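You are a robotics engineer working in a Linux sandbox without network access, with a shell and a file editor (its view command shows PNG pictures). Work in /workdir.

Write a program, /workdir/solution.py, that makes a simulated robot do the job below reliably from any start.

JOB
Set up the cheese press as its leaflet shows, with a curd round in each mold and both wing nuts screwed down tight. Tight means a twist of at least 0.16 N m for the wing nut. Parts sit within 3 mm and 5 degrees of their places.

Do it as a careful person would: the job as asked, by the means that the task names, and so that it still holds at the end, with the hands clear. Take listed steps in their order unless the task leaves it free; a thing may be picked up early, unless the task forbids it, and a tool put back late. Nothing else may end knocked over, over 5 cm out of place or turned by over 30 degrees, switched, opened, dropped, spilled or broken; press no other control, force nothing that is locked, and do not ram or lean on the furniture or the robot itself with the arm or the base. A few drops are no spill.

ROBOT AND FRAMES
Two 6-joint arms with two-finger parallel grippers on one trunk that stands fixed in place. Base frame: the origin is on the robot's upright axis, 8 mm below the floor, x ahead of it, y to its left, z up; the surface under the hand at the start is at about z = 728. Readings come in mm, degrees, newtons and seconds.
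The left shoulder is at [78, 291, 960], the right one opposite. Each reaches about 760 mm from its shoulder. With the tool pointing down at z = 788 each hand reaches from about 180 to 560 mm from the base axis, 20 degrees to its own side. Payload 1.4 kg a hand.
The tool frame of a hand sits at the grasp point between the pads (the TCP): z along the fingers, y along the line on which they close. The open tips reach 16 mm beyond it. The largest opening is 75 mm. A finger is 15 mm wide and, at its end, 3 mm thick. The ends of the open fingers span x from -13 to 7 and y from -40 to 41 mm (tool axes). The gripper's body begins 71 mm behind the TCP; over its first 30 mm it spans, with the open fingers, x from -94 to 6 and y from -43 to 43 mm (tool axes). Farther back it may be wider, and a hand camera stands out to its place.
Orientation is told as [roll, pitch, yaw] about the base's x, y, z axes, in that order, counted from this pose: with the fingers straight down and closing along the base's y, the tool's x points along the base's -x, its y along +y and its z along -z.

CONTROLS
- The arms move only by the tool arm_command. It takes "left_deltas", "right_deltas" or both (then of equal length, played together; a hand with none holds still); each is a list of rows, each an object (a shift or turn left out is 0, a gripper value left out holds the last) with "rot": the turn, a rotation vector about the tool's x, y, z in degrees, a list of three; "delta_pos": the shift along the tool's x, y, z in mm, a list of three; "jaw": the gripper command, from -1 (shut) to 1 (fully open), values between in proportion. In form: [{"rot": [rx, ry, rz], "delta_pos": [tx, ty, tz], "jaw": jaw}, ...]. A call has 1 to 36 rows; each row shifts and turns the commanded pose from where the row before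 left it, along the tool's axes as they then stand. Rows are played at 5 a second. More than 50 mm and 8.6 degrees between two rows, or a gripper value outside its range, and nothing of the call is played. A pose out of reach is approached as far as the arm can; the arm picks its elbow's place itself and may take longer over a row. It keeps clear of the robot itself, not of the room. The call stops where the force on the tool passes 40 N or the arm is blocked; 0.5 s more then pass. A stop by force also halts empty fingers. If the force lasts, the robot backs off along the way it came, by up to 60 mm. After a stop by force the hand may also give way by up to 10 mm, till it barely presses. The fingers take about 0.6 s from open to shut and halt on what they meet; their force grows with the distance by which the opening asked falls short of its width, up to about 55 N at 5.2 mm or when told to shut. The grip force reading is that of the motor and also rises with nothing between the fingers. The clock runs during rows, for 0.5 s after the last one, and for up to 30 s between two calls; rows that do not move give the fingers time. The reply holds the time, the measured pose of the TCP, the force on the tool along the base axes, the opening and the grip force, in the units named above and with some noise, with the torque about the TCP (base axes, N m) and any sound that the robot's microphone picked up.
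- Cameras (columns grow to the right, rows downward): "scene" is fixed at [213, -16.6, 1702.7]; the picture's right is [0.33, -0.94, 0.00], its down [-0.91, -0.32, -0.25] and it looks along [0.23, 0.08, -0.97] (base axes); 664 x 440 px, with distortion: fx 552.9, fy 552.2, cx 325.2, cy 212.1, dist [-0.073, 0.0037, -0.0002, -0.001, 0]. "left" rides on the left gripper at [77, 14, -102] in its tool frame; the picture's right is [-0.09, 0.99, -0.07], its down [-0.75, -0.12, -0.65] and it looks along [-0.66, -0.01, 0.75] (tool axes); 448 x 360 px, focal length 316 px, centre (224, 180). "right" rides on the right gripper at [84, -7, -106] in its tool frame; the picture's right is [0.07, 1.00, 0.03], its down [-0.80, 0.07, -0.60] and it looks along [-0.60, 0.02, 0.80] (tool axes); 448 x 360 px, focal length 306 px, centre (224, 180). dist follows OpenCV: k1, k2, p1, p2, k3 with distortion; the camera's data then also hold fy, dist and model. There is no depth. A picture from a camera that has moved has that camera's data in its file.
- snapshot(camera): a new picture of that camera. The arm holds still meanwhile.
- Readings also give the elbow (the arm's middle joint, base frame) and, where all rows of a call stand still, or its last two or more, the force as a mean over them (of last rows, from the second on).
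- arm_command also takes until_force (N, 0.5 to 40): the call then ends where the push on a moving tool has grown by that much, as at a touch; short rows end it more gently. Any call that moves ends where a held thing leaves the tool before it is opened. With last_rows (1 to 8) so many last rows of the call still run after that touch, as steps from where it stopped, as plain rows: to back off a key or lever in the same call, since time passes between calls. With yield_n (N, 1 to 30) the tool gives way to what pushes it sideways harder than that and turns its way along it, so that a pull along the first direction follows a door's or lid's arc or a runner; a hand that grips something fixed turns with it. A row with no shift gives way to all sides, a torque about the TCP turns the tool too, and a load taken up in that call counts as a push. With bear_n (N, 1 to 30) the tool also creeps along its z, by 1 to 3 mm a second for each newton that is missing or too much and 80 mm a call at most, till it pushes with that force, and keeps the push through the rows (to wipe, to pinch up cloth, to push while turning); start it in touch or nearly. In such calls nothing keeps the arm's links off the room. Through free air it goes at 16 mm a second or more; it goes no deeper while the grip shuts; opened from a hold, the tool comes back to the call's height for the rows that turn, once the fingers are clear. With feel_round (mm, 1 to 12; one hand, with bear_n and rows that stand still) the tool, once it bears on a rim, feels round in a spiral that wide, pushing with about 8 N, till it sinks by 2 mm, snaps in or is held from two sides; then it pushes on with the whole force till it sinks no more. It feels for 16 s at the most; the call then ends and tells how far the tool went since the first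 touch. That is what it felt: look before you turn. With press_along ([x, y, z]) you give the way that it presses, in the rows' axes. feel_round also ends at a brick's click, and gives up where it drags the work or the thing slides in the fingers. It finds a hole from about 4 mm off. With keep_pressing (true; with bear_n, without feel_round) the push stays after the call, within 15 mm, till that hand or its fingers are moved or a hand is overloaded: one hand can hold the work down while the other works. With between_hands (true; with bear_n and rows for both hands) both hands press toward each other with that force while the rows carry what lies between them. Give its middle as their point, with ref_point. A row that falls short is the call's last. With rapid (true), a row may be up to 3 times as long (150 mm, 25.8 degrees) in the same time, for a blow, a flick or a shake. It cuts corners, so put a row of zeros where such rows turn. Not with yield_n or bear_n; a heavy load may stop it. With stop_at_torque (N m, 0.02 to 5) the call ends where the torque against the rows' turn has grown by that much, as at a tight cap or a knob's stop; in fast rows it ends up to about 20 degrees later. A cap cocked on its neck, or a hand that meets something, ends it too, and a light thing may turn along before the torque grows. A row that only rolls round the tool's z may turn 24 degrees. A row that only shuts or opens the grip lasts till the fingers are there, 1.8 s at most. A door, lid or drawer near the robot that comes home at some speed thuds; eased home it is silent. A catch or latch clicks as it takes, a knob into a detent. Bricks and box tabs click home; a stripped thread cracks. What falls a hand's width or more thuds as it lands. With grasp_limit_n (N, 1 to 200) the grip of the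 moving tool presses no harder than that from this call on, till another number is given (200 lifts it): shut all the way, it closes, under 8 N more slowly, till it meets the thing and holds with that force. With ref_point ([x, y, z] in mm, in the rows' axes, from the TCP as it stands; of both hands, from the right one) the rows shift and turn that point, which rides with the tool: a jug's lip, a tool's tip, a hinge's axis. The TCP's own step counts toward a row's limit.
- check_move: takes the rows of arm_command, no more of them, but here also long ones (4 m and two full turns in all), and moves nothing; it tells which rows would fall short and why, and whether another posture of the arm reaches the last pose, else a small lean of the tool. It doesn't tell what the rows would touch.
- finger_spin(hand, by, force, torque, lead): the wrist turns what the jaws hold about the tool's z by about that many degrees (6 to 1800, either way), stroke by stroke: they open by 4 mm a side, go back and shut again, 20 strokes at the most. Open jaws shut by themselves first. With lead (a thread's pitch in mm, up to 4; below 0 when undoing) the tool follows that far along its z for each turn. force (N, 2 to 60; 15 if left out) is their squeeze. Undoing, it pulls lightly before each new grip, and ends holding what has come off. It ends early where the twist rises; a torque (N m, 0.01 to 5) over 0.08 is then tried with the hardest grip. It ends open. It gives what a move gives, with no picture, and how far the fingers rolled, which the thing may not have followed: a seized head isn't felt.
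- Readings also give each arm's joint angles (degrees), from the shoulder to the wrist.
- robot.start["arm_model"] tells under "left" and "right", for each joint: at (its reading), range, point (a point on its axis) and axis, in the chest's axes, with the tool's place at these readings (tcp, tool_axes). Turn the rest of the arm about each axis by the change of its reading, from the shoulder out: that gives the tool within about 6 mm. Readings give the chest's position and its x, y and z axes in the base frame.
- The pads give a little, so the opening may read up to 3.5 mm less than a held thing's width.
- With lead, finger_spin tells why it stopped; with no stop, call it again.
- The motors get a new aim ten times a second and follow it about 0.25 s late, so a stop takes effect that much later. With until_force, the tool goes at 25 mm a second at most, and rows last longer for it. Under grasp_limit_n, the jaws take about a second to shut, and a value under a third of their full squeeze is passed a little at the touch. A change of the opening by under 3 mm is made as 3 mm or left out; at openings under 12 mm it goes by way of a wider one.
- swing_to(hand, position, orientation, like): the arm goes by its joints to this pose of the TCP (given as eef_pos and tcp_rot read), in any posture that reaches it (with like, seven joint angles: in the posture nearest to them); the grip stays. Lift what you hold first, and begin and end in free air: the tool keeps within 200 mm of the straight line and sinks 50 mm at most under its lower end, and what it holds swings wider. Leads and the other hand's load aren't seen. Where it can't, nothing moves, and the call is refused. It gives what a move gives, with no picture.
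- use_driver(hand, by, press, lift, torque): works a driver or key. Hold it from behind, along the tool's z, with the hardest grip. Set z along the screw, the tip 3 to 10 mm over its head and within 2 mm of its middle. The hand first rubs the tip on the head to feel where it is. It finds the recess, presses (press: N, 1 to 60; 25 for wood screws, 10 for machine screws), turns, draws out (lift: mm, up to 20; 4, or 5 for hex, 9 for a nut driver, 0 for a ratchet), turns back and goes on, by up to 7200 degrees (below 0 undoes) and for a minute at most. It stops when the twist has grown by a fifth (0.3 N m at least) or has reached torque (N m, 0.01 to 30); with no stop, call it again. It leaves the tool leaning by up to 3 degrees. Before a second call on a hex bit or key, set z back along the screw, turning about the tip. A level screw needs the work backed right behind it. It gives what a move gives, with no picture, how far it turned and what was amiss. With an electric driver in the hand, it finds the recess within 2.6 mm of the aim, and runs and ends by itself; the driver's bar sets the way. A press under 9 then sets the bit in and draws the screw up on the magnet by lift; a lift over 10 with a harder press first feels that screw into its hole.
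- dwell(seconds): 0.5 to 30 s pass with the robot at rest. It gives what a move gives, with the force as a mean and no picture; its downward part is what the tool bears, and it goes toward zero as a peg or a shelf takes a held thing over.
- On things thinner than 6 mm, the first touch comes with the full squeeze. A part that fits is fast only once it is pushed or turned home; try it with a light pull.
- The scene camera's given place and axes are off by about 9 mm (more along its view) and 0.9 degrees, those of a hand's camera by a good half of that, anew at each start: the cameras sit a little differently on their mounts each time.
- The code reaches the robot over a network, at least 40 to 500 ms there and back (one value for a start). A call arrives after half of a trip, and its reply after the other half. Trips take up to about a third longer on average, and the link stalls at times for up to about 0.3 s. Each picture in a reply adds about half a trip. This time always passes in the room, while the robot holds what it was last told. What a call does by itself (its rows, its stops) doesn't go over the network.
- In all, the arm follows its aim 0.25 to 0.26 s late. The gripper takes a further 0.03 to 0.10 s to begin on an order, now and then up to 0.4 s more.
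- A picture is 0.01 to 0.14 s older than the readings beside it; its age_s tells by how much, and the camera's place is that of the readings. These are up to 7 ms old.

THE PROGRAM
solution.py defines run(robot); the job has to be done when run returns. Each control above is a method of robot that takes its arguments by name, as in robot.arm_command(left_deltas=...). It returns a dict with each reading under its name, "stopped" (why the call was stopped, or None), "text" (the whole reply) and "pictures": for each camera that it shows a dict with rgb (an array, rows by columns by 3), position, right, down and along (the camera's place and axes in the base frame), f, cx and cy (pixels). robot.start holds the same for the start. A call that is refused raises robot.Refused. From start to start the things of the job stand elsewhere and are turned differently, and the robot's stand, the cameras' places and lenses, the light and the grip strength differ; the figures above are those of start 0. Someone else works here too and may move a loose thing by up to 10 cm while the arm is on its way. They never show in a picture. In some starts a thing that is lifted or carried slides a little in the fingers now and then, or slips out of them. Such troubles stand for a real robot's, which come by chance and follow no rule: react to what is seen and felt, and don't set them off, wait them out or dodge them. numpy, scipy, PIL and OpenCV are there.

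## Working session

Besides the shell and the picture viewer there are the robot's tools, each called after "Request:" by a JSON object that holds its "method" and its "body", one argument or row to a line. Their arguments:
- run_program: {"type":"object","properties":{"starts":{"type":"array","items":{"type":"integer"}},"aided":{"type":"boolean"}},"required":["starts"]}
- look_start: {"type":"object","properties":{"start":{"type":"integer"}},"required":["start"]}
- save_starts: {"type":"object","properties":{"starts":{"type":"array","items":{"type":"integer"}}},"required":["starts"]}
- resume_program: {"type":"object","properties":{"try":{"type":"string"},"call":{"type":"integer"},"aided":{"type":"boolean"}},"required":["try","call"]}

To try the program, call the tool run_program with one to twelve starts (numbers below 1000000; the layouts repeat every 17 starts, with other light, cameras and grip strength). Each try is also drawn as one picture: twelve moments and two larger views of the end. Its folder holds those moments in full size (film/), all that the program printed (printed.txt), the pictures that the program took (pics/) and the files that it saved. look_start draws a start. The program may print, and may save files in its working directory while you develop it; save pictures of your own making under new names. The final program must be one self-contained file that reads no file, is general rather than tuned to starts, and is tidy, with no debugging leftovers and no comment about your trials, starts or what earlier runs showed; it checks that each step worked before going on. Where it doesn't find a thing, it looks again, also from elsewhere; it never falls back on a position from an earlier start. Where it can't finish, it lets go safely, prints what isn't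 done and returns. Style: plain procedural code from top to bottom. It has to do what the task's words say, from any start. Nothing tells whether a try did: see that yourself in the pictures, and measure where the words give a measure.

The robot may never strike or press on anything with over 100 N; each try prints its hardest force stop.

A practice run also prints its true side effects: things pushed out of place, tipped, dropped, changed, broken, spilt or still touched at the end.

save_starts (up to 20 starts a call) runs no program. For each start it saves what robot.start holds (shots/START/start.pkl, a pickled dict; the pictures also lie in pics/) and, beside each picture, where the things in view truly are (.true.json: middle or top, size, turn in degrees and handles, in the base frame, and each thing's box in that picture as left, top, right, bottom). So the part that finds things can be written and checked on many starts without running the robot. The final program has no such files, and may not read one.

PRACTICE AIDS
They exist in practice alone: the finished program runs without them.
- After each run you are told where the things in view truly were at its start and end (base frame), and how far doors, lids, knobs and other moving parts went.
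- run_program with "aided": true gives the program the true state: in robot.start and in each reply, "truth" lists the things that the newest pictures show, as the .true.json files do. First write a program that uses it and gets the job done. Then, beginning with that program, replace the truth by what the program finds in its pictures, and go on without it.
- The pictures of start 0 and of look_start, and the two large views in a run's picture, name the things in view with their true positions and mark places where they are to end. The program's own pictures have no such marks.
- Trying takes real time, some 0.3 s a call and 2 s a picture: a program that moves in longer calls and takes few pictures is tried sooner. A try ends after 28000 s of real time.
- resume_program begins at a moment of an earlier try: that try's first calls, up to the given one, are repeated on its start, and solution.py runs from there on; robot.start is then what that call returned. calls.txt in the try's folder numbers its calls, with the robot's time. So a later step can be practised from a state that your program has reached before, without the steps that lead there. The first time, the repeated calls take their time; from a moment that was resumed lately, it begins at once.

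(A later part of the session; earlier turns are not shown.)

```bash
cd /workdir/src; cat p3_shape.py p4_move.py
```

```text
# ---------------------------------------------------------------- the parts' shapes

def circle(radius, x=0.0):
    return dict(radius=radius, centre=np.array([x, 0.0]))


def polygon(corners):
    corners = np.array(corners, float)
    normals = unit(np.roll(corners, -1, 0) - corners) @ [[0, -1], [1, 0]]
    normals *= np.sign(dot(normals, corners - corners.mean(0)))[:, None]
    return dict(corners=corners, normals=normals, levels=dot(normals, corners))


def rectangle(length, width):
    return polygon(np.array([[1, 1], [-1, 1], [-1, -1], [1, -1]]) * [length / 2, width / 2])


def solid(section, low, high, holes=(), rotation=np.eye(3), creases=True):
    """A section with holes, drawn out from low to high along the z axis of rotation."""
    return dict(section=section, low=low, high=high, holes=holes, rotation=rotation, creases=creases)


def along_section(section, spacing):
    """Points round a section and the direction in which it runs at each."""
    if 'radius' in section:
        angle = np.linspace(0, 2 * np.pi, max(12, int(6.3 * section['radius'] / spacing)), endpoint=False)
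        out = np.c_[np.cos(angle), np.sin(angle)]
        return section['centre'] + out * section['radius'], out @ [[0, 1], [-1, 0]]
    places, ways = [], []
    for a, b in zip(section['corners'], np.roll(section['corners'], -1, 0)):
        count = max(1, round(norm(b - a) / spacing))
        places += [a + (b - a) * (k + 0.5) / count for k in range(count)]
        ways += [unit(b - a)] * count
    return np.array(places), np.array(ways)


def shape(spacing, *solids):
    """Edge samples (place, direction, radius of a cylinder's outline) and surface points of solids."""
    edges, skin = [], []
    for piece in solids:
        low, high, rotation = piece['low'], piece['high'], piece['rotation']
        count = max(1, round((high - low) / spacing))
        heights = low + (high - low) * (np.arange(count) + 0.5) / count
        section, rows = piece['section'], []
        for outline, z in itertools.product((section, *piece['holes']), (low, high)):
            rows += [(*place, z, *way, 0, 0) for place, way in zip(*along_section(outline, spacing))]
        if 'radius' in section:
            rows += [(*section['centre'], z, *Z, side * section['radius']) for z in heights for side in (1, -1)]
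        elif piece['creases']:
            rows += [(*corner, z, *Z, 0) for z in heights for corner in section['corners']]
        edges.append(np.array(rows) @ block_diag(rotation, rotation, 1).T)
        skin += [rotation @ [*place, z] for place in along_section(section, 9)[0]
                 for z in np.linspace(low, high, 2 + int((high - low) / 12))]
    skin = np.array(skin)
    middle = (skin.min(0) + skin.max(0)) / 2
    return dict(solids=solids, edges=np.vstack(edges), skin=skin, middle=middle,
                height=skin[:, 2].max(), reach=norm(skin - middle, axis=1).max() + 3)


ROD_X, ROD_RADIUS, ROD_TOP, BASE_TOP = 84.4, 3.3, 171.5, 25.0
SEAT_X, SEAT_TOP, PAN_FLOOR, PAN_RIM = 33.8, 7.0, 3.0, 14.5
WING = np.array([[5, 1.4], [11.2, 3], [20, 14.4], [18.3, 19.6], [12.2, 19.5], [6, 10.6]])
WING_SPAN, OVER_HUB = 40.0, 12.5
UPRIGHT_PLATE = np.array([X, Z, -Y]).T
SHAPES = {
    'board': shape(12, solid(rectangle(550, 338), -12, -1.2, creases=False)),
    'base': shape(7, solid(rectangle(210.2, 99), 0, BASE_TOP),
                  *[solid(circle(ROD_RADIUS, x), BASE_TOP, ROD_TOP) for x in (ROD_X, -ROD_X)]),
    'pan': shape(6, solid(rectangle(144, 75), 0, PAN_RIM, [rectangle(138.4, 69.4)], creases=False),
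                 solid(rectangle(138.4, 69.4), 1, PAN_FLOOR, creases=False),
                 *[solid(circle(radius, x), top - 0.4, top) for x in (SEAT_X, -SEAT_X)
                   for radius, top in ((24.6, PAN_FLOOR + 0.8), (23, SEAT_TOP))],
                 *[solid(circle(9.5, x), 0, 21.3, [circle(4.5, x)]) for x in (ROD_X, -ROD_X)]),
    'bar': shape(6, solid(rectangle(201.5, 30.6), 0, 17.4, [circle(4.5, x) for x in (ROD_X, -ROD_X)])),
    'curd': shape(5, solid(circle(23), 2.6, 33.8), solid(circle(20.4), 0, 36.4)),
    'mold': shape(5, solid(circle(27.8), 0, 57.6, [circle(25.6)])),
    'follower': shape(4, solid(circle(23.75), 0, 7.7), solid(circle(11), 7.7, 39.6)),
    'spring': shape(3, solid(circle(8.2), 0.4, 24.7, [circle(5.5)])),
    'washer': shape(1.8, solid(circle(12), 0, 8.7, [circle(4.6)])),
    'nut': shape(2.5, solid(circle(7.7), 0, 10.5, [circle(4.2)]),
                 *[solid(polygon(WING * [side, 1]), -1.7, 1.7, rotation=UPRIGHT_PLATE, creases=False)
                   for side in (1, -1)]),
}


def new_thing(kind, pose):
    return dict(kind=kind, pose=pose, size=np.full(3, WORLD['scale']), score=0.0, awkward=0)


def sized(thing):
    """The thing's pose with its scale, and with the squash that fingers give a soft thing."""
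    return thing['pose'] @ thing.get('squash', np.eye(4)) * np.r_[thing['size'], 1]


def middle(thing):
    return point(sized(thing), SHAPES[thing['kind']]['middle'])


def section_distance(section, places):
    if 'radius' in section:
        return norm(places - section['centre'], axis=-1) - section['radius']
    return (places @ section['normals'].T - section['levels']).max(-1)


def distance(thing, points):
    """How far each point is from the thing; below zero inside it."""
    local, least = carry(inv(sized(thing)), points), np.inf
    for piece in SHAPES[thing['kind']]['solids']:
        p = local @ piece['rotation']
        flat = section_distance(piece['section'], p[..., :2])
        for hole in piece['holes']:
            flat = np.maximum(flat, -section_distance(hole, p[..., :2]))
        tall = np.maximum(piece['low'] - p[..., 2], p[..., 2] - piece['high'])
        least = np.minimum(least, np.where((flat > 0) & (tall > 0), np.hypot(flat, tall), np.maximum(flat, tall)))
    return least


def section_span(section, start, way):
    """Where lines enter and leave a section, in multiples of way."""
    if 'radius' in section:
        start = start - section['centre']
        a, b = dot(way, way) + 1e-12, dot(start, way)
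        half = np.sqrt(np.maximum(b * b - a * (dot(start, start) - section['radius'] ** 2), 0))
        return (-b - half) / a, (-b + half) / a
    rate = way @ section['normals'].T + 1e-12
    meet = (section['levels'] - start @ section['normals'].T) / rate
    return np.where(rate < 0, meet, -1e6).max(-1), np.where(rate > 0, meet, 1e6).min(-1)


def hides(thing, points, eyes):
    """Whether the thing stands between each point and its eye."""
    back = inv(sized(thing))
    start = carry(back, points)
    way = carry(back, eyes) - start
    length, inside = norm(way, axis=-1), 0
    for piece in SHAPES[thing['kind']]['solids']:
        p, w = start @ piece['rotation'], way / length[..., None] @ piece['rotation'] + 1e-12
        a, b = (piece['low'] - p[..., 2]) / w[..., 2], (piece['high'] - p[..., 2]) / w[..., 2]
        first, last = np.maximum(np.minimum(a, b), 0), np.minimum(np.maximum(a, b), length)
        for section in (piece['section'], *piece['holes']):
            enter, leave = section_span(section, p[..., :2], w[..., :2])
            through = np.maximum(np.minimum(leave, last) - np.maximum(enter, first), 0)
            inside = inside + (through if section is piece['section'] else -through)
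    return inside > 0.6


# ---------------------------------------------------------------- fitting shapes to pictures

# How many pixels far a fit looks for edges, round by round.
WIDE, NEAR, CLOSE = (12, 9, 6, 4, 3, 3, 2, 2), (8, 6, 4, 3, 3, 2, 2), (5, 4, 3, 3, 2, 2)


def visible_edges(thing, views, others):
    """The thing's edge samples that show: view number, place and direction in the thing's frame."""
    pose, edges = sized(thing), SHAPES[thing['kind']]['edges']
    eyes = np.array([view['pose'][:3, 3] for view in views])
    to_eye = carry(inv(pose), eyes)[:, None] - edges[:, :3]
    sideways = cross(edges[:, 3:6], to_eye)
    lean = np.minimum(abs(edges[:, 6:]) / (norm(sideways, axis=-1, keepdims=True) + 1e-9), 1)
    local = edges[:, :3] + (unit(sideways) * edges[:, 6:] * np.sqrt(1 - lean ** 2)
                            + unit(cross(sideways, edges[:, 3:6])) * abs(edges[:, 6:]) * lean)
    points = carry(pose, local)
    shown = np.array([sample(view['free'], project(view, p[None])[0])[0] > 0.9 for view, p in zip(views, points)])
    number, index = np.nonzero(shown & (lean[..., 0] < 0.8) & (norm(sideways, axis=-1) > 0.1 * norm(to_eye, axis=-1)))
    keep = ~hides(thing, points[number, index], eyes[number]) & ~screened(points[number, index], eyes[number])
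    centre = middle(thing)
    for other in others:
        away = middle(other) - centre
        aside = norm(cross(unit(eyes - centre), away), axis=1).min()
        if other is not thing and aside < SHAPES[thing['kind']]['reach'] + SHAPES[other['kind']]['reach']:
            keep &= ~hides(other, points[number, index], eyes[number])
    return number[keep], local[number[keep], index[keep]], edges[index[keep], 3:6]


def find_edges(views, number, points, ways, reach):
    """Looks to both sides of each edge sample for an edge in its picture.

    Gives how many pixels off the edge lies, how clear it is (0 to 1), and the pixels per mm
    by which a shift of the sample moves it toward that side.
    """
    poses = np.array([view['pose'] for view in views])[number]
    focal = np.array([view['f'] for view in views])[number, None]
    local = np.einsum('ni,nij->nj', points - poses[:, :3, 3], poses[:, :3, :3])
    depth = np.maximum(local[:, 2:], 1)
    plane = cross(local, np.einsum('ni,nij->nj', ways, poses[:, :3, :3]))
    plane /= norm(plane[:, :2], axis=1, keepdims=True) + 1e-9
    normal = plane[:, :2]
    steps = np.arange(-np.ceil(reach) - 1, np.ceil(reach) + 2)
    pixels = (local[:, :2] / depth * focal)[:, None] + steps[:, None] * normal[:, None]
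    field = np.zeros(pixels.shape, np.float32)
    for k in np.unique(number):
        at = pixels[number == k] + views[k]['centre']
        field[number == k] = sample(views[k]['edges'], at) * sample(views[k]['free'], at)[..., None]
    response = dot(field, np.c_[normal[:, 0] ** 2 - normal[:, 1] ** 2, 2 * normal[:, 0] * normal[:, 1]][:, None])
    before, here, after = response[:, :-2], np.maximum(response[:, 1:-1], 0), response[:, 2:]
    clear = here ** 2 / (here ** 2 + 1) * here ** 2 / (dot(field, field)[:, 1:-1] + 1e-9)
    clear *= (here > before) & (here >= after)
    best = np.arange(len(points)), (clear * np.exp(-(steps[1:-1] / reach) ** 2)).argmax(1)
    bend = np.maximum(2 * here[best] - before[best] - after[best], 1e-6)
    offset = steps[1:-1][best[1]] + np.clip((after[best] - before[best]) / (2 * bend), -0.5, 0.5)
    return offset, clear[best], np.einsum('nij,nj->ni', poses[:, :3, :3], plane) * focal / depth


def freedom(shift, rise, lean, spin, grow=1e-5):
    """How far a fit may move a thing: a covariance of its shift, turn and three scales."""
    return block_diag(np.diag(np.square([shift, shift, rise, lean, lean, spin])),
                      grow ** 2 * np.ones((3, 3)) + 1e-10 * np.eye(3))


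def camera_freedom(view, slack):
    """How far a camera may be off: by slack mm to any side, and by the play of the arm's first joint."""
    swing = view['jacobian'][:, 0] * slack / 5
    return np.diag(np.repeat([slack, min(slack, 1) / 4], 3) ** 2) + np.outer(swing, swing)


def fit(things, freedoms, views, reaches, slack=1.0, others=()):
    """Moves the things till their edges lie on those of the pictures, and scores them.

    Each camera may be off by slack mm (one number, or one for each view). A thing's entry
    'rides' names an earlier thing that it is fixed to.
    """
    count = 9 * len(things)
    eyes = np.array([view['pose'][:3, 3] for view in views])
    prior = block_diag(*map(inv, [*freedoms, *map(camera_freedom, views, np.ones(len(views)) * slack)]))
    state = np.zeros(len(prior))
    lead = [next((j for j, t in enumerate(things) if t is thing.get('rides')), k) for k, thing in enumerate(things)]
    for round_number, reach in enumerate((*reaches, 2)):
        if round_number % 3 == 0 or round_number == len(reaches):
            samples = [visible_edges(thing, views, [*things, *others]) for thing in things]
        slopes, offsets, clears = [], [], []
        pivots = [middle(things[k]) for k in lead]
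        for thing, k, pivot, (number, local, ways) in zip(things, lead, pivots, samples):
            pose = sized(thing)
            points = carry(pose, local)
            shift, rotation = state[count:].reshape(-1, 2, 3)[number].transpose(1, 0, 2)
            seen = points + shift + np.radians(cross(rotation, points - eyes[number]))
            offset, clear, pull = find_edges(views, number, seen, ways @ pose[:3, :3].T, reach)
            slope = np.zeros((len(points), len(state)))
            slope[:, 9 * k:9 * k + 9] = np.c_[pull, np.radians(cross(points - pivot, pull)), pull @ pose[:3, :3] * local]
            slope[np.arange(len(points))[:, None], count + 6 * number[:, None] + np.arange(6)] = \
                np.c_[pull, np.radians(cross(points - eyes[number], pull))]
            slopes.append(slope), offsets.append(offset), clears.append(clear)
            support = clear * np.exp(-(offset / np.maximum(1.2, 0.8 * norm(pull, axis=1))) ** 2)
            thing['shown'] = np.bincount(number, minlength=len(views))
            thing['scores'] = np.bincount(number, support, len(views)) / (thing['shown'] + 2)
            thing['score'] = support.sum() / (len(support) + 10)
        if round_number == len(reaches):
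            for view, (shift, rotation) in zip(views, state[count:].reshape(-1, 2, 3)):
                view['fitted'] = frame(view['pose'][:3, 3] - shift, turn(-rotation) @ view['pose'][:3, :3])
            return
        slope, offset, clear = np.vstack(slopes), np.concatenate(offsets), np.concatenate(clears)
        step = np.zeros(len(state))
        for tolerance in (reach, reach / 2, reach / 3):
            weighted = slope.T * clear / (1 + ((offset - slope @ step) / tolerance) ** 2) ** 2 / (1 + tolerance ** 2)
            step = np.linalg.solve(weighted @ slope + prior, weighted @ offset - prior @ state)
        state += step
        for thing, k, pivot in zip(things, lead, pivots):
            shift, rotation, grow = step[9 * k:9 * k + 9].reshape(3, 3)
            thing['pose'] = frame(pivot + shift, turn(rotation)) @ frame(-pivot) @ thing['pose']
            thing['size'] = thing['size'] * (1 + grow)


# ---------------------------------------------------------------- moving an arm

# By how many degrees friction holds each joint back: unloaded, and more for each N m of load.
FRICTION = np.array([0.25, 0.29, 0.25, 0.45, 0.55, 0.55])
LOAD_FRICTION = np.array([0, 0.089, 0.08, 0.36, 0.7, 0])
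STIFFNESS = np.array([80, 80, 80, 10, 10, 10])
OPENING = 75.0


def note(reply):
    for hand, arm in ARMS.items():
        arm.update(angles=read_angles(reply, hand), width=reply[hand + '_grip_width'],
                   force=np.array(reply[hand + '_contact_force']),
                   torque=np.array(reply[hand + '_wrist_torque']))
        arm['posture'] = true_angles(hand, arm['angles'], arm['way'])
        arm['tool'] = tool_at(hand, arm['posture'])
        if arm['held']:
            thing, closing = arm['held'], arm['hold'][1, :3]
            thing['pose'] = arm['tool'] @ arm['hold']
            if thing['kind'] == 'curd':
                give = np.clip(1 - arm['width'] / (45 * WORLD['scale']), 0, 0.25)
                thing['squash'] = frame(rotation=np.eye(3) - give * np.outer(closing, closing))


def tool_at(hand, posture):
    return chain(hand, posture, foot_error(hand))[-1]


def posture_for(hand, tool):
    return inverse(hand, inv(foot_error(hand)) @ tool)


def rows_through(hand, commands):
    poses = forward(hand, np.vstack([ARMS[hand]['command'], commands]))
    return [dict(delta_pos=step[:3, 3].round(4).tolist(), rot=turn_of(step[:3, :3]).round(4).tolist())
            for step in inv(poses[:-1]) @ poses[1:]]


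def send(hand, commands, **options):
    """Plays motor commands, one a row. Gives the reason of a stop, or None."""
    arm = ARMS[hand]
    for first in range(0, len(commands), 36):
        rows = rows_through(hand, commands[first:first + 36])
        rows[0]['jaw'] = 2 * arm['opening'] / OPENING - 1
        reply = WORLD['robot'].arm_command(**{hand + '_deltas': rows}, **options)
        arm['command'] = commands[first + len(rows) - 1]
        note(reply)
        if reply['stopped']:
            arm['command'] = arm['angles']
            return reply['stopped']
        if 'out of reach' in reply['text']:
            restart_command(hand, reply)
            return 'out of reach'
    return None


def restart_command(hand, reply):
    """Makes the measured pose the commanded one, after a call that left the command unknown."""
    ARMS[hand]['command'] = read_angles(reply, hand)
    try:
        note(WORLD['robot'].swing_to(hand=hand, position=reply[hand + '_eef_pos'],
                                     orientation=reply[hand + '_tcp_rot']))
    except WORLD['robot'].Refused:
        note(reply)


def subdivide(hand, postures, step):
    """The postures of a way, without its first, with no more than step mm between two."""
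    fine = []
    for a, b in zip(postures, postures[1:]):
        tools = forward(hand, np.linspace(a, b, 9))
        moves = inv(tools[:-1]) @ tools[1:]
        turns = np.degrees(norm(moves[:, :3, :3] - np.eye(3), axis=(1, 2)) / np.sqrt(2))
        most = 8 * max(norm(moves[:, :3, 3], axis=1).max(), 5.8 * turns.max())
        fine += list(np.linspace(a, b, int(max(most, 4 * abs(b - a).max()) / step) + 2)[1:])
    return np.array(fine)


def droop(hand, posture):
    """By how much the joints give under the weight of what the hand bears."""
    arm = ARMS[hand]
    if not arm['load']:
        return 0
    links = chain(hand, posture)
    lever = np.degrees(jacobian(links, (links[-1] @ arm['hold'])[:3, 3])[2]) / 1000
    return np.degrees(arm['load'] * lever / STIFFNESS)


def follow(hand, postures, step=44, rest=2, free=True, **options):
    """Goes through true postures, leading each joint by what its friction holds it back.

    What a move in free air falls short by corrects the friction and sag expected from then on.
    """
    arm = ARMS[hand]
    commands, before = [arm['command']], arm['posture']
    for posture in subdivide(hand, [arm['posture'], *postures], step):
        arm['way'] = np.clip(arm['way'] + (posture - before) / 0.15, -1, 1)
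        before, aim = posture, motor_angles(hand, posture) + GEAR_LAG * arm['way']
        friction = arm['friction'] + LOAD_FRICTION * abs(own_weight(hand, posture))
        commands.append(np.clip(aim + friction * arm['way'] + arm['sag'] + droop(hand, posture), LOWEST, HIGHEST))
    moved = abs(aim - arm['angles']) > 0.8
    commands = subdivide(hand, commands, 48)
    stopped = send(hand, np.vstack([commands] + [commands[-1]] * rest), **options)
    if free and rest and not stopped:
        short = np.clip(aim - arm['angles'], -3, 3) * moved
        arm['sag'] = arm['sag'] + short - 0.8 * np.clip(short, -0.3, 0.3)
        arm['friction'] = arm['friction'] + 0.12 * np.clip(short, -0.4, 0.4) * arm['way']
    return stopped


def set_jaws(hand, opening, force=200):
    ARMS[hand]['opening'] = min(opening, OPENING)
    send(hand, np.tile(ARMS[hand]['command'], (3, 1)), grasp_limit_n=force)


def look(hand):
    arm = ARMS[hand]
    picture = WORLD['robot'].snapshot(camera=hand)['pictures'][hand]
    return make_view(hand, picture, arm['angles'], arm['way'], arm['width'])


def begin(robot):
    WORLD.update(robot=robot, level=np.eye(4), scale=1.0, doubt=0.03, things=[], base=None,
                 chance=np.random.default_rng(0))
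    for hand in HANDS:
        angles = read_angles(robot.start, hand)
        ARMS[hand] = dict(calibration=CALIBRATION, command=angles, way=np.zeros(6), friction=FRICTION,
                          sag=np.zeros(6), cast=np.zeros(3), opening=OPENING, held=None, load=0, ahead=[], tried=[],
                          mount=inv(forward(hand, angles)) @ camera_pose(robot.start['pictures'][hand]))
    note(robot.start)


MIRROR = {'left': np.ones(6), 'right': np.array([-1, 1, 1, 1, -1, -1])}
HOME = np.array([0, -15, 22, -12, 0, 0])
PARKED = {hand: MIRROR[hand] * [24, -22, 24, -10, 0, 0] for hand in HANDS}
SURVEY = np.array([[-4, 1, 13, -13, 0, 4], [-6, 20, -8, -12, 0, -54], [-6, -4, 24, -46, -2, -93],
                   [-15, 12, 3, -29, -20, -89], [-36, 21, -3, -46, -2, -108], [-34, 41, -40, -8, -21, -27],
                   [-32, 18, -6, -13, 0, 77], [-31, 3, 12, -33, 18, 95], [-52, 33, -28, -7, 14, 50],
                   [-39, 18, -2, -6, -2, 9], [-42, -5, 23, -22, 26, 13], [-4, -10, 26, -25, -29, 10]])


def survey():
    """Overlapping pictures of the whole work place from both hands, high above all things."""
    views = []
    for hand in HANDS:
        follow(hand, [HOME * MIRROR[hand]])
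    for hand in HANDS:
        for posture in SURVEY * MIRROR[hand]:
            follow(hand, [posture], rest=3)
            views.append(look(hand))
        follow(hand, [HOME * MIRROR[hand]])
    return views
```

```bash
cd /workdir/src; cat p5_find.py p9_run.py; cat ../dev/x5.py ../dev/logf.py ../dev/ck.py ../dev/rec.py
```

```text
# ---------------------------------------------------------------- finding the board and the parts

CELL = 3.0
PLAN = np.dstack(np.meshgrid(np.arange(120, 820, CELL), np.arange(-480, 480, CELL), indexing='ij'))
TABLE_HEIGHT = 728
# Turns logarithms of red, green and blue into brightness, redness and yellowness.
TONE = np.array([[1 / 3, 1, 0], [1 / 3, -1, 1], [1 / 3, 0, -1]], np.float32)


def at_height(places, height):
    return np.concatenate([places[..., :2], (np.zeros(places.shape[:-1]) + height)[..., None]], -1)


def tones_at(views, points):
    """What colour each view shows at an array (rows, columns) of points; NaN where it shows none."""
    tones = []
    for view in views:
        pixels = project(view, points)[0]
        shown = (sample(view['free'], pixels) > 0.9) & ~screened(points, view['pose'][:3, 3])
        tones.append(np.where(shown[..., None], sample(view['colour'], pixels) @ TONE - ARMS[view['hand']]['cast'], np.nan))
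    return np.array(tones)


def share(flags, tones):
    """In what share of the views that show a place the flag is set."""
    return flags.sum(0) / (np.isfinite(tones[..., 0]).sum(0) + 0.5)


def board_guess(views, height):
    tones = tones_at(views, at_height(PLAN, height))
    centre = (abs(PLAN - [450, 0]) < [130, 200]).all(-1)
    usual = np.zeros((len(views), 1, 1, 3))
    for hand in HANDS:
        own = np.array([view['hand'] == hand for view in views])
        seen = tones[own][:, centre].reshape(-1, 3)
        usual[own] = np.median(seen[seen[:, 1] < np.nanmedian(seen[:, 1])], 0)
    like = share(norm((tones - usual) * [0.3, 1, 1], axis=-1) < 0.15, tones) > 0.4
    labels, _ = ndimage.label(ndimage.binary_opening(like, iterations=2))
    cells = PLAN[labels == 1 + np.bincount(labels.ravel())[1:].argmax()]
    place, sides, angle = cv2.minAreaRect(cells.astype(np.float32))
    board = new_thing('board', frame([*place, height], turn(Z * (angle + 90 * (sides[1] > sides[0])))))
    board['size'] = np.array([(max(sides) + CELL) / 550, (min(sides) + CELL) / 338, 1])
    return board


def find_board(views):
    """Fits the work board and turns the frame of reference so that the board lies level."""
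    loose = np.diag(np.square([20, 20, 20, 2, 2, 3, 0.05, 0.05, 0.01]))
    boards = [board_guess(views, TABLE_HEIGHT + rise) for rise in (-15, -5, 5, 15, 25)]
    for board in boards:
        fit([board], [loose], views, (9, 7, 6, 5, 4, 3, 3, 2, 2), 0.5)
    board = WORLD['board'] = max(boards, key=lambda thing: thing['score'])
    place = board['pose'][:3, 3]
    WORLD['level'] = frame(place, turn(np.degrees(cross(board['pose'][:3, 2], Z)))) @ frame(-place)
    board['pose'] = WORLD['level'] @ board['pose']
    for view in views:
        locate_camera(view)
    top = at_height(PLAN, place[2])
    for hand in HANDS:
        tones = tones_at([view for view in views if view['hand'] == hand], top)
        ARMS[hand]['cast'] = np.nanmedian(tones[:, off_board(PLAN) < 0], (0, 1))


BOARD_THICKNESS = 12.0
COUNTS = {'base': 1, 'pan': 1, 'bar': 1, 'curd': 2, 'mold': 2, 'follower': 2, 'spring': 2, 'washer': 2, 'nut': 2}
# Each kind's tone against the board's, and how far it may differ from that.
TONES = {'base': ([-.1, .55, .58], [.6, .12, .28]), 'pan': ([.55, .2, .1], [.25, .09, .08]),
         'bar': ([-.15, .56, .54], [.6, .11, .22]), 'curd': ([.1, .38, .77], [.7, .11, .22]),
         'mold': ([0, .25, .15], [.45, .07, .08]), 'follower': ([-.5, .6, .62], [.7, .11, .22]),
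         'spring': ([-.8, -.25, -.45], [.6, .17, .15]), 'washer': ([-.9, .25, .05], [.38, .08, .07]),
         'nut': ([-.3, .24, .07], [.8, .08, .1])}
# The ways in which a kind can rest: its rotation, and after what turn about the upright it looks the same.
STANDING, LYING = (np.eye(3), 1), (turn(X * 90), 180)
RESTS = {'base': [(np.eye(3), 180)], 'pan': [(np.eye(3), 180)], 'bar': [(np.eye(3), 180), LYING],
         'curd': [STANDING, LYING], 'mold': [STANDING, LYING], 'spring': [STANDING, LYING],
         'follower': [STANDING, (turn(X * 112), 360)], 'washer': [STANDING],
         'nut': [(np.eye(3), 180), *[(turn(X * 90) @ turn(Z * roll), 360) for roll in (18, -18)]]}


def is_round(kind):
    return RESTS[kind][0] is STANDING


def off_board(places):
    """How far places lie outside the board's outline; below zero on the board."""
    board = WORLD['board']
    local = (places[..., :2] - board['pose'][:2, 3]) @ board['pose'][:2, :2]
    return (abs(local) - board['size'][:2] * [275, 169]).max(-1)


def ground(places):
    return WORLD['board']['pose'][2, 3] - BOARD_THICKNESS * (off_board(places) > 0)


def likeness(kind, tones, leeway):
    """How much tones are like a kind's; how far a strong colour goes counts little."""
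    usual, spread = TONES[kind]
    unlike = norm((np.clip(tones, 0.3 * tones - [9, .3, .4], 0.3 * tones + [9, .45, .55]) - usual) / spread, axis=-1)
    return np.nan_to_num(1 / (1 + (unlike / 2.3 / leeway) ** 6))


def best_views(views, place, count):
    """The nearest views that show a place and its surroundings."""
    around = place + 20 * np.array([[X, -X, Y, -Y, 0 * X]])
    worth = np.array([sample(view['free'], project(view, around)[0]).mean() ** 2 / norm(view['pose'][:3, 3] - place)
                      * ~screened(place, view['pose'][:3, 3]) for view in views])
    return [views[k] for k in np.argsort(-worth)[:count] if worth[k] > 0]


def edge_maps(view):
    """For eight directions: how clearly an edge of that direction runs near each pixel."""
    if 'bins' not in view:
        field = view['edges'] * view['free'][..., None]
        maps = []
        for angle in np.arange(8) * np.pi / 4:
            here = np.maximum(field @ np.float32([np.cos(angle), np.sin(angle)]), 0) ** 2
            clear = here / (here + 2) * here / (dot(field, field) + 1e-9)
            maps.append(cv2.GaussianBlur(cv2.dilate(clear, np.ones((3, 3))), (0, 0), 1.0))
        view['bins'] = np.array(maps) - 0.7 * cv2.GaussianBlur(np.mean(maps, 0), (0, 0), 8)
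        view['bins'] = np.where(view['free'] > 0, view['bins'], 0.15).astype(np.float16)
    return view['bins']


def match_shifts(thing, shifts, views):
    """How well the thing's edges meet those of the pictures at each of many shifts."""
    number, local, ways = visible_edges(thing, views, ())
    pose, total, count = sized(thing), np.zeros(len(shifts)), 10
    for k, view in enumerate(views):
        own = np.flatnonzero(number == k)
        own = own[::len(own) // 40 + 1]
        rotation, maps = view['pose'][:3, :3], edge_maps(view)
        points = (carry(pose, local[own]) - view['pose'][:3, 3]) @ rotation
        normal = cross(points, ways[own] @ pose[:3, :3].T @ rotation)
        direction = np.round(np.arctan2(normal[:, 1], normal[:, 0]) * 8 / np.pi).astype(int) % 8
        x, y, z = (points.T[:, :, None] + (shifts @ rotation).T[:, None]).astype(np.float32)
        column = (x / z * view['f'] + view['centre'][0] + 0.5).astype(int).clip(0, maps.shape[2] - 1)
        row = (y / z * view['f'] + view['centre'][1] + 0.5).astype(int).clip(0, maps.shape[1] - 1)
        total += maps[direction[:, None], row, column].sum(0, np.float32)
        count += len(own)
    return total / count


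def resting(kind, rotation, place):
    """A thing so turned, with its middle over a place and its lowest point at that place's height."""
    thing = new_thing(kind, frame(rotation=rotation))
    lowest = carry(sized(thing), SHAPES[kind]['skin'])[:, 2].min()
    thing['pose'][:3, 3] = place - [*middle(thing)[:2], lowest]
    return thing


def guesses(kind, cells, views):
    """For each way of resting, the best of some neighbouring cells to put such a thing on."""
    centre = cells.mean(0)
    outward = unit(np.array([*(off_board(centre + np.eye(2)) - off_board(centre)), 0]))
    on_edge = abs(off_board(cells)) < 0.6 * SHAPES[kind]['reach']
    found = []
    for (rotation, period), lean in itertools.product(RESTS[kind], (0, 14, 27)):
        places = at_height(cells, ground(cells))
        if lean:
            places = at_height(cells[on_edge], WORLD['board']['pose'][2, 3] - BOARD_THICKNESS)
        if not len(places) or (lean and period > 1):
            continue
        for spin in np.arange(0, period, min(360 / SHAPES[kind]['reach'], 18)):
            thing = resting(kind, turn(cross(Z, outward) * lean) @ turn(Z * spin) @ rotation, places.mean(0))
            scores = match_shifts(thing, places - places.mean(0), views)
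            thing['pose'][:3, 3] += places[scores.argmax()] - places.mean(0)
            thing['score'] = scores.max()
            found.append(thing)
    return sorted(found, key=lambda thing: -thing['score'])[:3]


def coloured_right(thing, views, leeway):
    """In what share of the pictures the thing's inside has the colour of its kind."""
    skin = SHAPES[thing['kind']]['skin']
    inside = SHAPES[thing['kind']]['middle'] * 0.3 + skin * 0.7
    tones = tones_at(views, carry(sized(thing), inside)[None]).reshape(-1, 3)
    return share(likeness(thing['kind'], tones, leeway), tones)


def overlap(thing, others):
    skin = carry(sized(thing), SHAPES[thing['kind']]['skin'])
    return any(norm(middle(other) - middle(thing)) < 12 or (distance(other, skin) < 0).mean() > 0.12 for other in others)


def bare_ground(views):
    """The cells of the plan in which some pictures show the plain board or table."""
    points = at_height(PLAN, ground(PLAN))
    tones = tones_at(views, points)
    beside = off_board(PLAN)
    table = np.nanmedian(tones[:, (beside > 8) & (beside < 30)], (0, 1))
    plain = norm((tones - (beside > 0)[..., None] * table) * [0.22, 1, 1], axis=-1) < 0.14
    for k, view in enumerate(views):
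        busy = cv2.dilate(norm(view['edges'], axis=2), np.ones((5, 5)))
        plain[k] &= sample(busy, project(view, points)[0]) < 1.5
    return share(plain, tones)


def detect(kind, views, area, others, leeway):
    """The things of a kind that the views show in an area of the plan, the likeliest first.

    A leeway over 1 lets the colour differ more, and be seen in less of a place.
    """
    height = {'nut': 7, 'follower': 12}.get(kind, min(SHAPES[kind]['middle'][2], 22))
    points = at_height(PLAN, ground(PLAN) + height)
    tones = tones_at(views, points)
    breadth = {'base': 22, 'pan': 16, 'bar': 7, 'curd': 7, 'mold': 8, 'follower': 6}.get(kind, 2)
    likely = area & (ndimage.gaussian_filter(share(likeness(kind, tones, leeway), tones), breadth / CELL)
                     > (0.35 if breadth == 2 else 0.55) / leeway ** 2)
    for other in others:
        likely[likely] = distance(other, points[likely]) > 3
    cells, rough = PLAN[likely], []
    tiles = np.unique(cells // 60, axis=0, return_inverse=True)[1].ravel()
    for tile in np.unique(tiles):
        near = best_views(views, points[likely][tiles == tile].mean(0), 6)
        rough += guesses(kind, cells[tiles == tile], near) if near else []
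    rough = sorted(rough, key=lambda thing: -thing['score'])[:20]
    for thing in rough:
        near = best_views(views, middle(thing), 10)
        thing['rough'] = thing['score']
        fit([thing], [freedom(6, 3, 8, 10, WORLD['doubt'])], near, CLOSE, others=others)
        thing['colour'] = coloured_right(thing, near, leeway)
        thing['worth'] = (thing['score'] + thing['rough']) / 2 * min(1, 0.4 + thing['colour'])
        thing['views'] = near[:6]
    found = []
    for thing in sorted(rough, key=lambda thing: -thing['worth']):
        if not overlap(thing, [*others, *found]):
            found.append(thing)
    return found


# ---------------------------------------------------------------- the job, and getting over mishaps

def succeeds(action, *arguments):
    """Runs an action. Gives whether it went through."""
    try:
        action(*arguments)
        return True
    except (RuntimeError, WORLD['robot'].Refused) as mishap:
        print(f'Mishap: {mishap}.')
        log('MISHAP', mishap)
        return False


def put_away(hand):
    """Lifts the held thing clear of the press and puts it on the board, or back where it has just been taken from."""
    arm, thing = ARMS[hand], ARMS[hand]['held']
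    arm['firm'] = False
    check_grip(hand)
    if WORLD['base'] and (abs(in_press(middle(thing))[:2]) < [110, 50]).all():
        rise = STACK[thing['kind']][2] + 20 - in_press(thing['pose'][:3, 3])[2]
        slide(hand, shifted(arm['tool'], max(rise, 0) * Z), 8)
    if thing['kind'] != 'base' and norm((thing['pose'] - thing['source'])[:3, 3]) > 70:
        succeeds(lambda: put_aside(hand, free_spots(thing, WORLD['things'][0], HANDS)))
    if arm['held']:
        put_down(hand, thing['source'], thing['source'])


def withdraw(hand):
    """Opens the fingers where they are and backs away."""
    arm = ARMS[hand]
    relax(hand)
    arm.update(held=None, load=0, ahead=[], sag=np.zeros(6))
    set_jaws(hand, max(arm['width'] + 14, 45))
    if clearance(hand, arm['posture'][None], arm['width'], lying_about())[0] < 20:
        slide(hand, shifted(arm['tool'], 30 * way_out(arm['tool'])))


def clear_hands():
    for hand in sorted(HANDS, key=lambda hand: bool(ARMS[hand]['held'])):
        if ARMS[hand]['held']:
            succeeds(put_away, hand)
        succeeds(withdraw, hand)
        succeeds(park, hand)
        succeeds(set_jaws, hand, OPENING)


def look_round():
    """Pictures of the whole work place, from other places than before."""
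    views = []
    for hand in HANDS:
        for posture in SURVEY * MIRROR[hand] + WORLD['chance'].uniform(-6, 6, SURVEY.shape):
            if room(hand, posture) > 0 and clearance(hand, posture[None], OPENING, lying_about())[0] > 20:
                travel(hand, posture, rest=3)
                views.append(look(hand))
        park(hand)
    align(views)
    return views


def review_press(views):
    """Finds the press again and checks which of the newest parts sit on it. Gives those that show near their places instead."""
    base = WORLD['base']
    before = base['pose']
    for spread in (8, 15, 25):
        refit(base, freedom(spread, 2, 0.5, 0.7 * spread), best_views(views, middle(base), 10), 1, press(), 0.45)
    log('review', (base['pose'] - before)[:3, 3], base['score'])
    if len(press()) == 1 and (base['score'] < 0.4 or norm(base['pose'] - before) > 25):
        WORLD['base'] = None
        return []
    for part in press()[1:]:
        part['pose'] = base['pose'] @ inv(before) @ part['pose']
    close = []
    for hand in HANDS:
        close += watch(hand, on_press(0, 100)[:3, 3], 2)
        park(hand)
    for kind, x in undone()[:1]:
        if not part_at((kind, x)):
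            WORLD['things'].append(dict(new_thing(kind, on_press(x, 0)), rides=base, place=(kind, x)))
    parts = press()[1:]
    for side in (1, -1):
        for place in reversed(PLACES):
            part = part_at(place)
            if side * place[1] >= 0 and part:
                if part.get('tight') or sits(part, place, close, 1) or (place[0] == 'mold' and part['score'] > FOUND):
                    break
    return [part for part in parts if 'rides' not in part and part['score'] > FOUND and coloured_right(part, close, 1.3) > 0.3]


def recover():
    clear_hands()
    views = look_round()
    strays = review_press(views) if WORLD['base'] else []
    take_stock(views)
    for stray in strays:
        alike = [thing for thing in WORLD['things'] if thing['kind'] == stray['kind']]
        if sum('rides' in thing or thing['worth'] > FOUND for thing in alike) < COUNTS[stray['kind']]:
            WORLD['things'].append(stray)


def first_look():
    views = survey()
    calibrate(views)
    for view in views:
        prepare_view(view)
    find_board(views)
    take_stock(views)
    if len(WORLD['things']) < sum(COUNTS.values()):
        take_stock(views + look_round())
    for hand in HANDS:
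        set_jaws(hand, OPENING)


def undone():
    return [place for place in PLACES if not part_at(place) or not part_at(place).get('tight', place[0] != 'nut')]


def next_step():
    place = undone()[0]
    if not WORLD['base']:
        bases = [thing for thing in WORLD['things'] if thing['kind'] == 'base']
        if not bases:
            raise RuntimeError('the base is not to be seen')
        place_base(bases[0])
    elif part_at(place):
        screw_down(part_at(place), place[1])
    else:
        set_up(place)


def run(robot):
    begin(robot)
    first_look()
    mishaps = 0
    for _ in range(3 * len(PLACES)):
        if not undone() or mishaps == 10:
            break
        if not succeeds(next_step):
            mishaps += 1
            succeeds(recover)
    clear_hands()
    for kind, x in undone():
        print('Not done: the', ('right ', '', 'left ')[int(np.sign(x)) + 1] + kind)
_NAMES={'press base':'base','drip pan':'pan','pressure bar':'bar','curd round':'curd','cheese mold':'mold','wooden follower':'follower','blue spring':'spring','thick washer':'washer','wing nut':'nut'}
def run(robot):
    if RESUME: restore(robot,RESUME)
    else:
        begin(robot); first_look(); WORLD['step']=0
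        log('stock %.3f'%WORLD['scale'],' '.join(t['kind'][:3]+str(int(100*t['worth'])) for t in WORLD['things'])); checkpoint(0)
    mishaps=0
    while undone() and mishaps<MISHAPS and WORLD['step']<UPTO:
        log('STEP',WORLD['step']+1,undone()[0] if WORLD['base'] else 'base')
        if not succeeds(next_step):
            mishaps+=1; print('at step',WORLD['step']+1,undone()[0])
            if mishaps<MISHAPS: succeeds(recover)
        WORLD['step']+=1; checkpoint(WORLD['step'])
    if WORLD['step']<UPTO: clear_hands()
    print('undone',len(undone()),undone()[:1])
SHOWN=[]
def log(*a,show=None):
    R=WORLD.get('robot'); i=R.__dict__.get('i',len(R.log)) if R else 0
    line=' '.join(['[%d %.0fs]'%(i,R.clock if R else 0)]+[('['+' '.join(('%.1f' if abs(x).max()>1 and x.dtype.kind=='f' else '%.2f' if x.dtype.kind=='f' else '%d')%y for y in x.ravel())+']') if isinstance(x,np.ndarray) else '%.2f'%x if isinstance(x,float) else str(x) for x in a])
    if R and 'i' not in R.__dict__: open('log.txt','a').write(line+'\n')
    elif not WORLD.get('quiet'): print(line,flush=True)
    if show and R: SHOWN.append((i,a[0],[dict({k:v[k] for k in('f','centre','hand','tool','width','other')},pose=v.get('fitted',v['pose']),jpg=cv2.imencode('.jpg',v['rgb'],[1,97])[1]) for v in show[0]],[{k:x for k,x in t.items() if k not in('views','rides')} for t in show[1]]))
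import pickle as _pk
def _allviews():
    return {id(v):v for t in WORLD['things'] for v in t.get('views',[])}.values()
def checkpoint(name):
    R=WORLD['robot']
    if 'i' in R.__dict__: return
    keep=[(v,{k:v.pop(k) for k in ('looks','colour','edges','bins') if k in v}) for v in _allviews()]
    WORLD['calls']=WORLD.get('calls0',0)+len(R.log)
    _pk.dump((ARMS,{k:x for k,x in WORLD.items() if k not in('robot','survey')}),open(f'ck{name}.pkl','wb'))
    if not __import__('os').path.exists('survey.pkl'): _pk.dump([{k:v[k] for k in ('hand','f','centre','angles','way','slack','spots','looks','pose','jacobian')} for v in WORLD['survey']] if not keep or all('looks' in v for v in WORLD['survey']) else [dict({k:v[k] for k in ('hand','f','centre','angles','way','slack','spots','pose','jacobian')},looks=v['looks'] if 'looks' in v else [d for u,d in keep if u is v][0]['looks']) for v in WORLD['survey']],open('survey.pkl','wb'))
    for v,d in keep: v.update(d)
    log(f'ck{name}={WORLD["calls"]}')
def restore(robot,path):
    A,W=_pk.load(open(path,'rb')); ARMS.update(A); WORLD.update(W,robot=robot,calls0=W.get('calls',142 if 'next' in W and W['next']==1 else 52))
    for v in _allviews(): 'angles' in v and prepare_view(v)
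    for a in ARMS.values(): a.setdefault('ahead',[]); a.setdefault('load',0)
    for a in ARMS.values(): a.setdefault('tried',[])
    sp=__import__('os').path.dirname(path)+'/survey.pkl'
    if __import__('os').path.exists(sp): WORLD['survey']=_pk.load(open(sp,'rb'))
    WORLD.setdefault('to_clutter',ndimage.distance_transform_edt(WORLD['clutter']<25)*CELL)
    WORLD.setdefault('base',None); WORLD.setdefault('chance',np.random.default_rng(0))
def startup(robot):
    begin(robot); V=survey(); calibrate(V)
    for v in V: prepare_view(v)
    find_board(V); take_stock(V); note(robot.last if 'left_eef_pos' in robot.last else robot.start)
    log('stock %.3f'%WORLD['scale'],' '.join(t['kind'][:3]+str(int(100*t['worth'])) for t in WORLD['things']))
def tr(kind,near=None):
    names={'nut':'wing nut','base':'press base','washer':'thick washer','bar':'pressure bar'}
    T=[t for t in WORLD['robot'].truth if t['name']==names[kind]]
    if near is not None: T=sorted(T,key=lambda t:norm(t['centre']-near))[:1]
    return [(*map(int,t['centre']),int(t['yaw']),t['tilt'],{k:x for k,x in t.items() if k not in('name','centre','yaw','tilt','size','foot_top_z')}) for t in T]
import pickle as _pk, time as _time, traceback as _tb
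np.set_printoptions(precision=2,suppress=True,linewidth=200)
class Rec:
    def __init__(s,r):
        s.r=r; s.start=r.start; s.Refused=r.Refused; s.log=[]; s.clock=0; s.truth=r.start.get('truth'); s.wait=0
    def __getattr__(s,name):
        def call(**k):
            t=_time.time()
            try: out=getattr(s.r,name)(**k)
            except s.r.Refused as e:
                s.log.append((name,k,str(e))); print('REFUSED',name,e); raise
            s.wait+=_time.time()-t
            o=dict(out); o['pictures']={c:{a:b for a,b in p.items() if a!='rgb'} for c,p in out.get('pictures',{}).items()}
            s.log.append((name,k,o)); s.clock=out.get('clock',s.clock); s.last=out; s.truth=out.get('truth') or s.truth
            extra=[l for l in out['text'].split('\n') if not l.startswith(('left_','right_','chest','clock','truth'))]
            extra=' | '.join(extra)
            if name not in('snapshot','check_move') and (out['stopped'] or any(w in extra for w in ('reach','leant','sound','heard','felt','feel','roll'))): print('   [%d %.0fs]'%(len(s.log),s.clock),name,extra[:400])
            return out
        return call
_run=run
def run(robot):
    R=Rec(robot); t=_time.time()
    try: _run(R)
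    except Exception: _tb.print_exc(file=__import__('sys').stdout)
    finally:
        _pk.dump((robot.start,R.log),open('rec.pkl','wb')); _pk.dump(SHOWN,open('shown.pkl','wb')); print('real %.0f s, robot %.0f s'%(_time.time()-t,R.wait))
```

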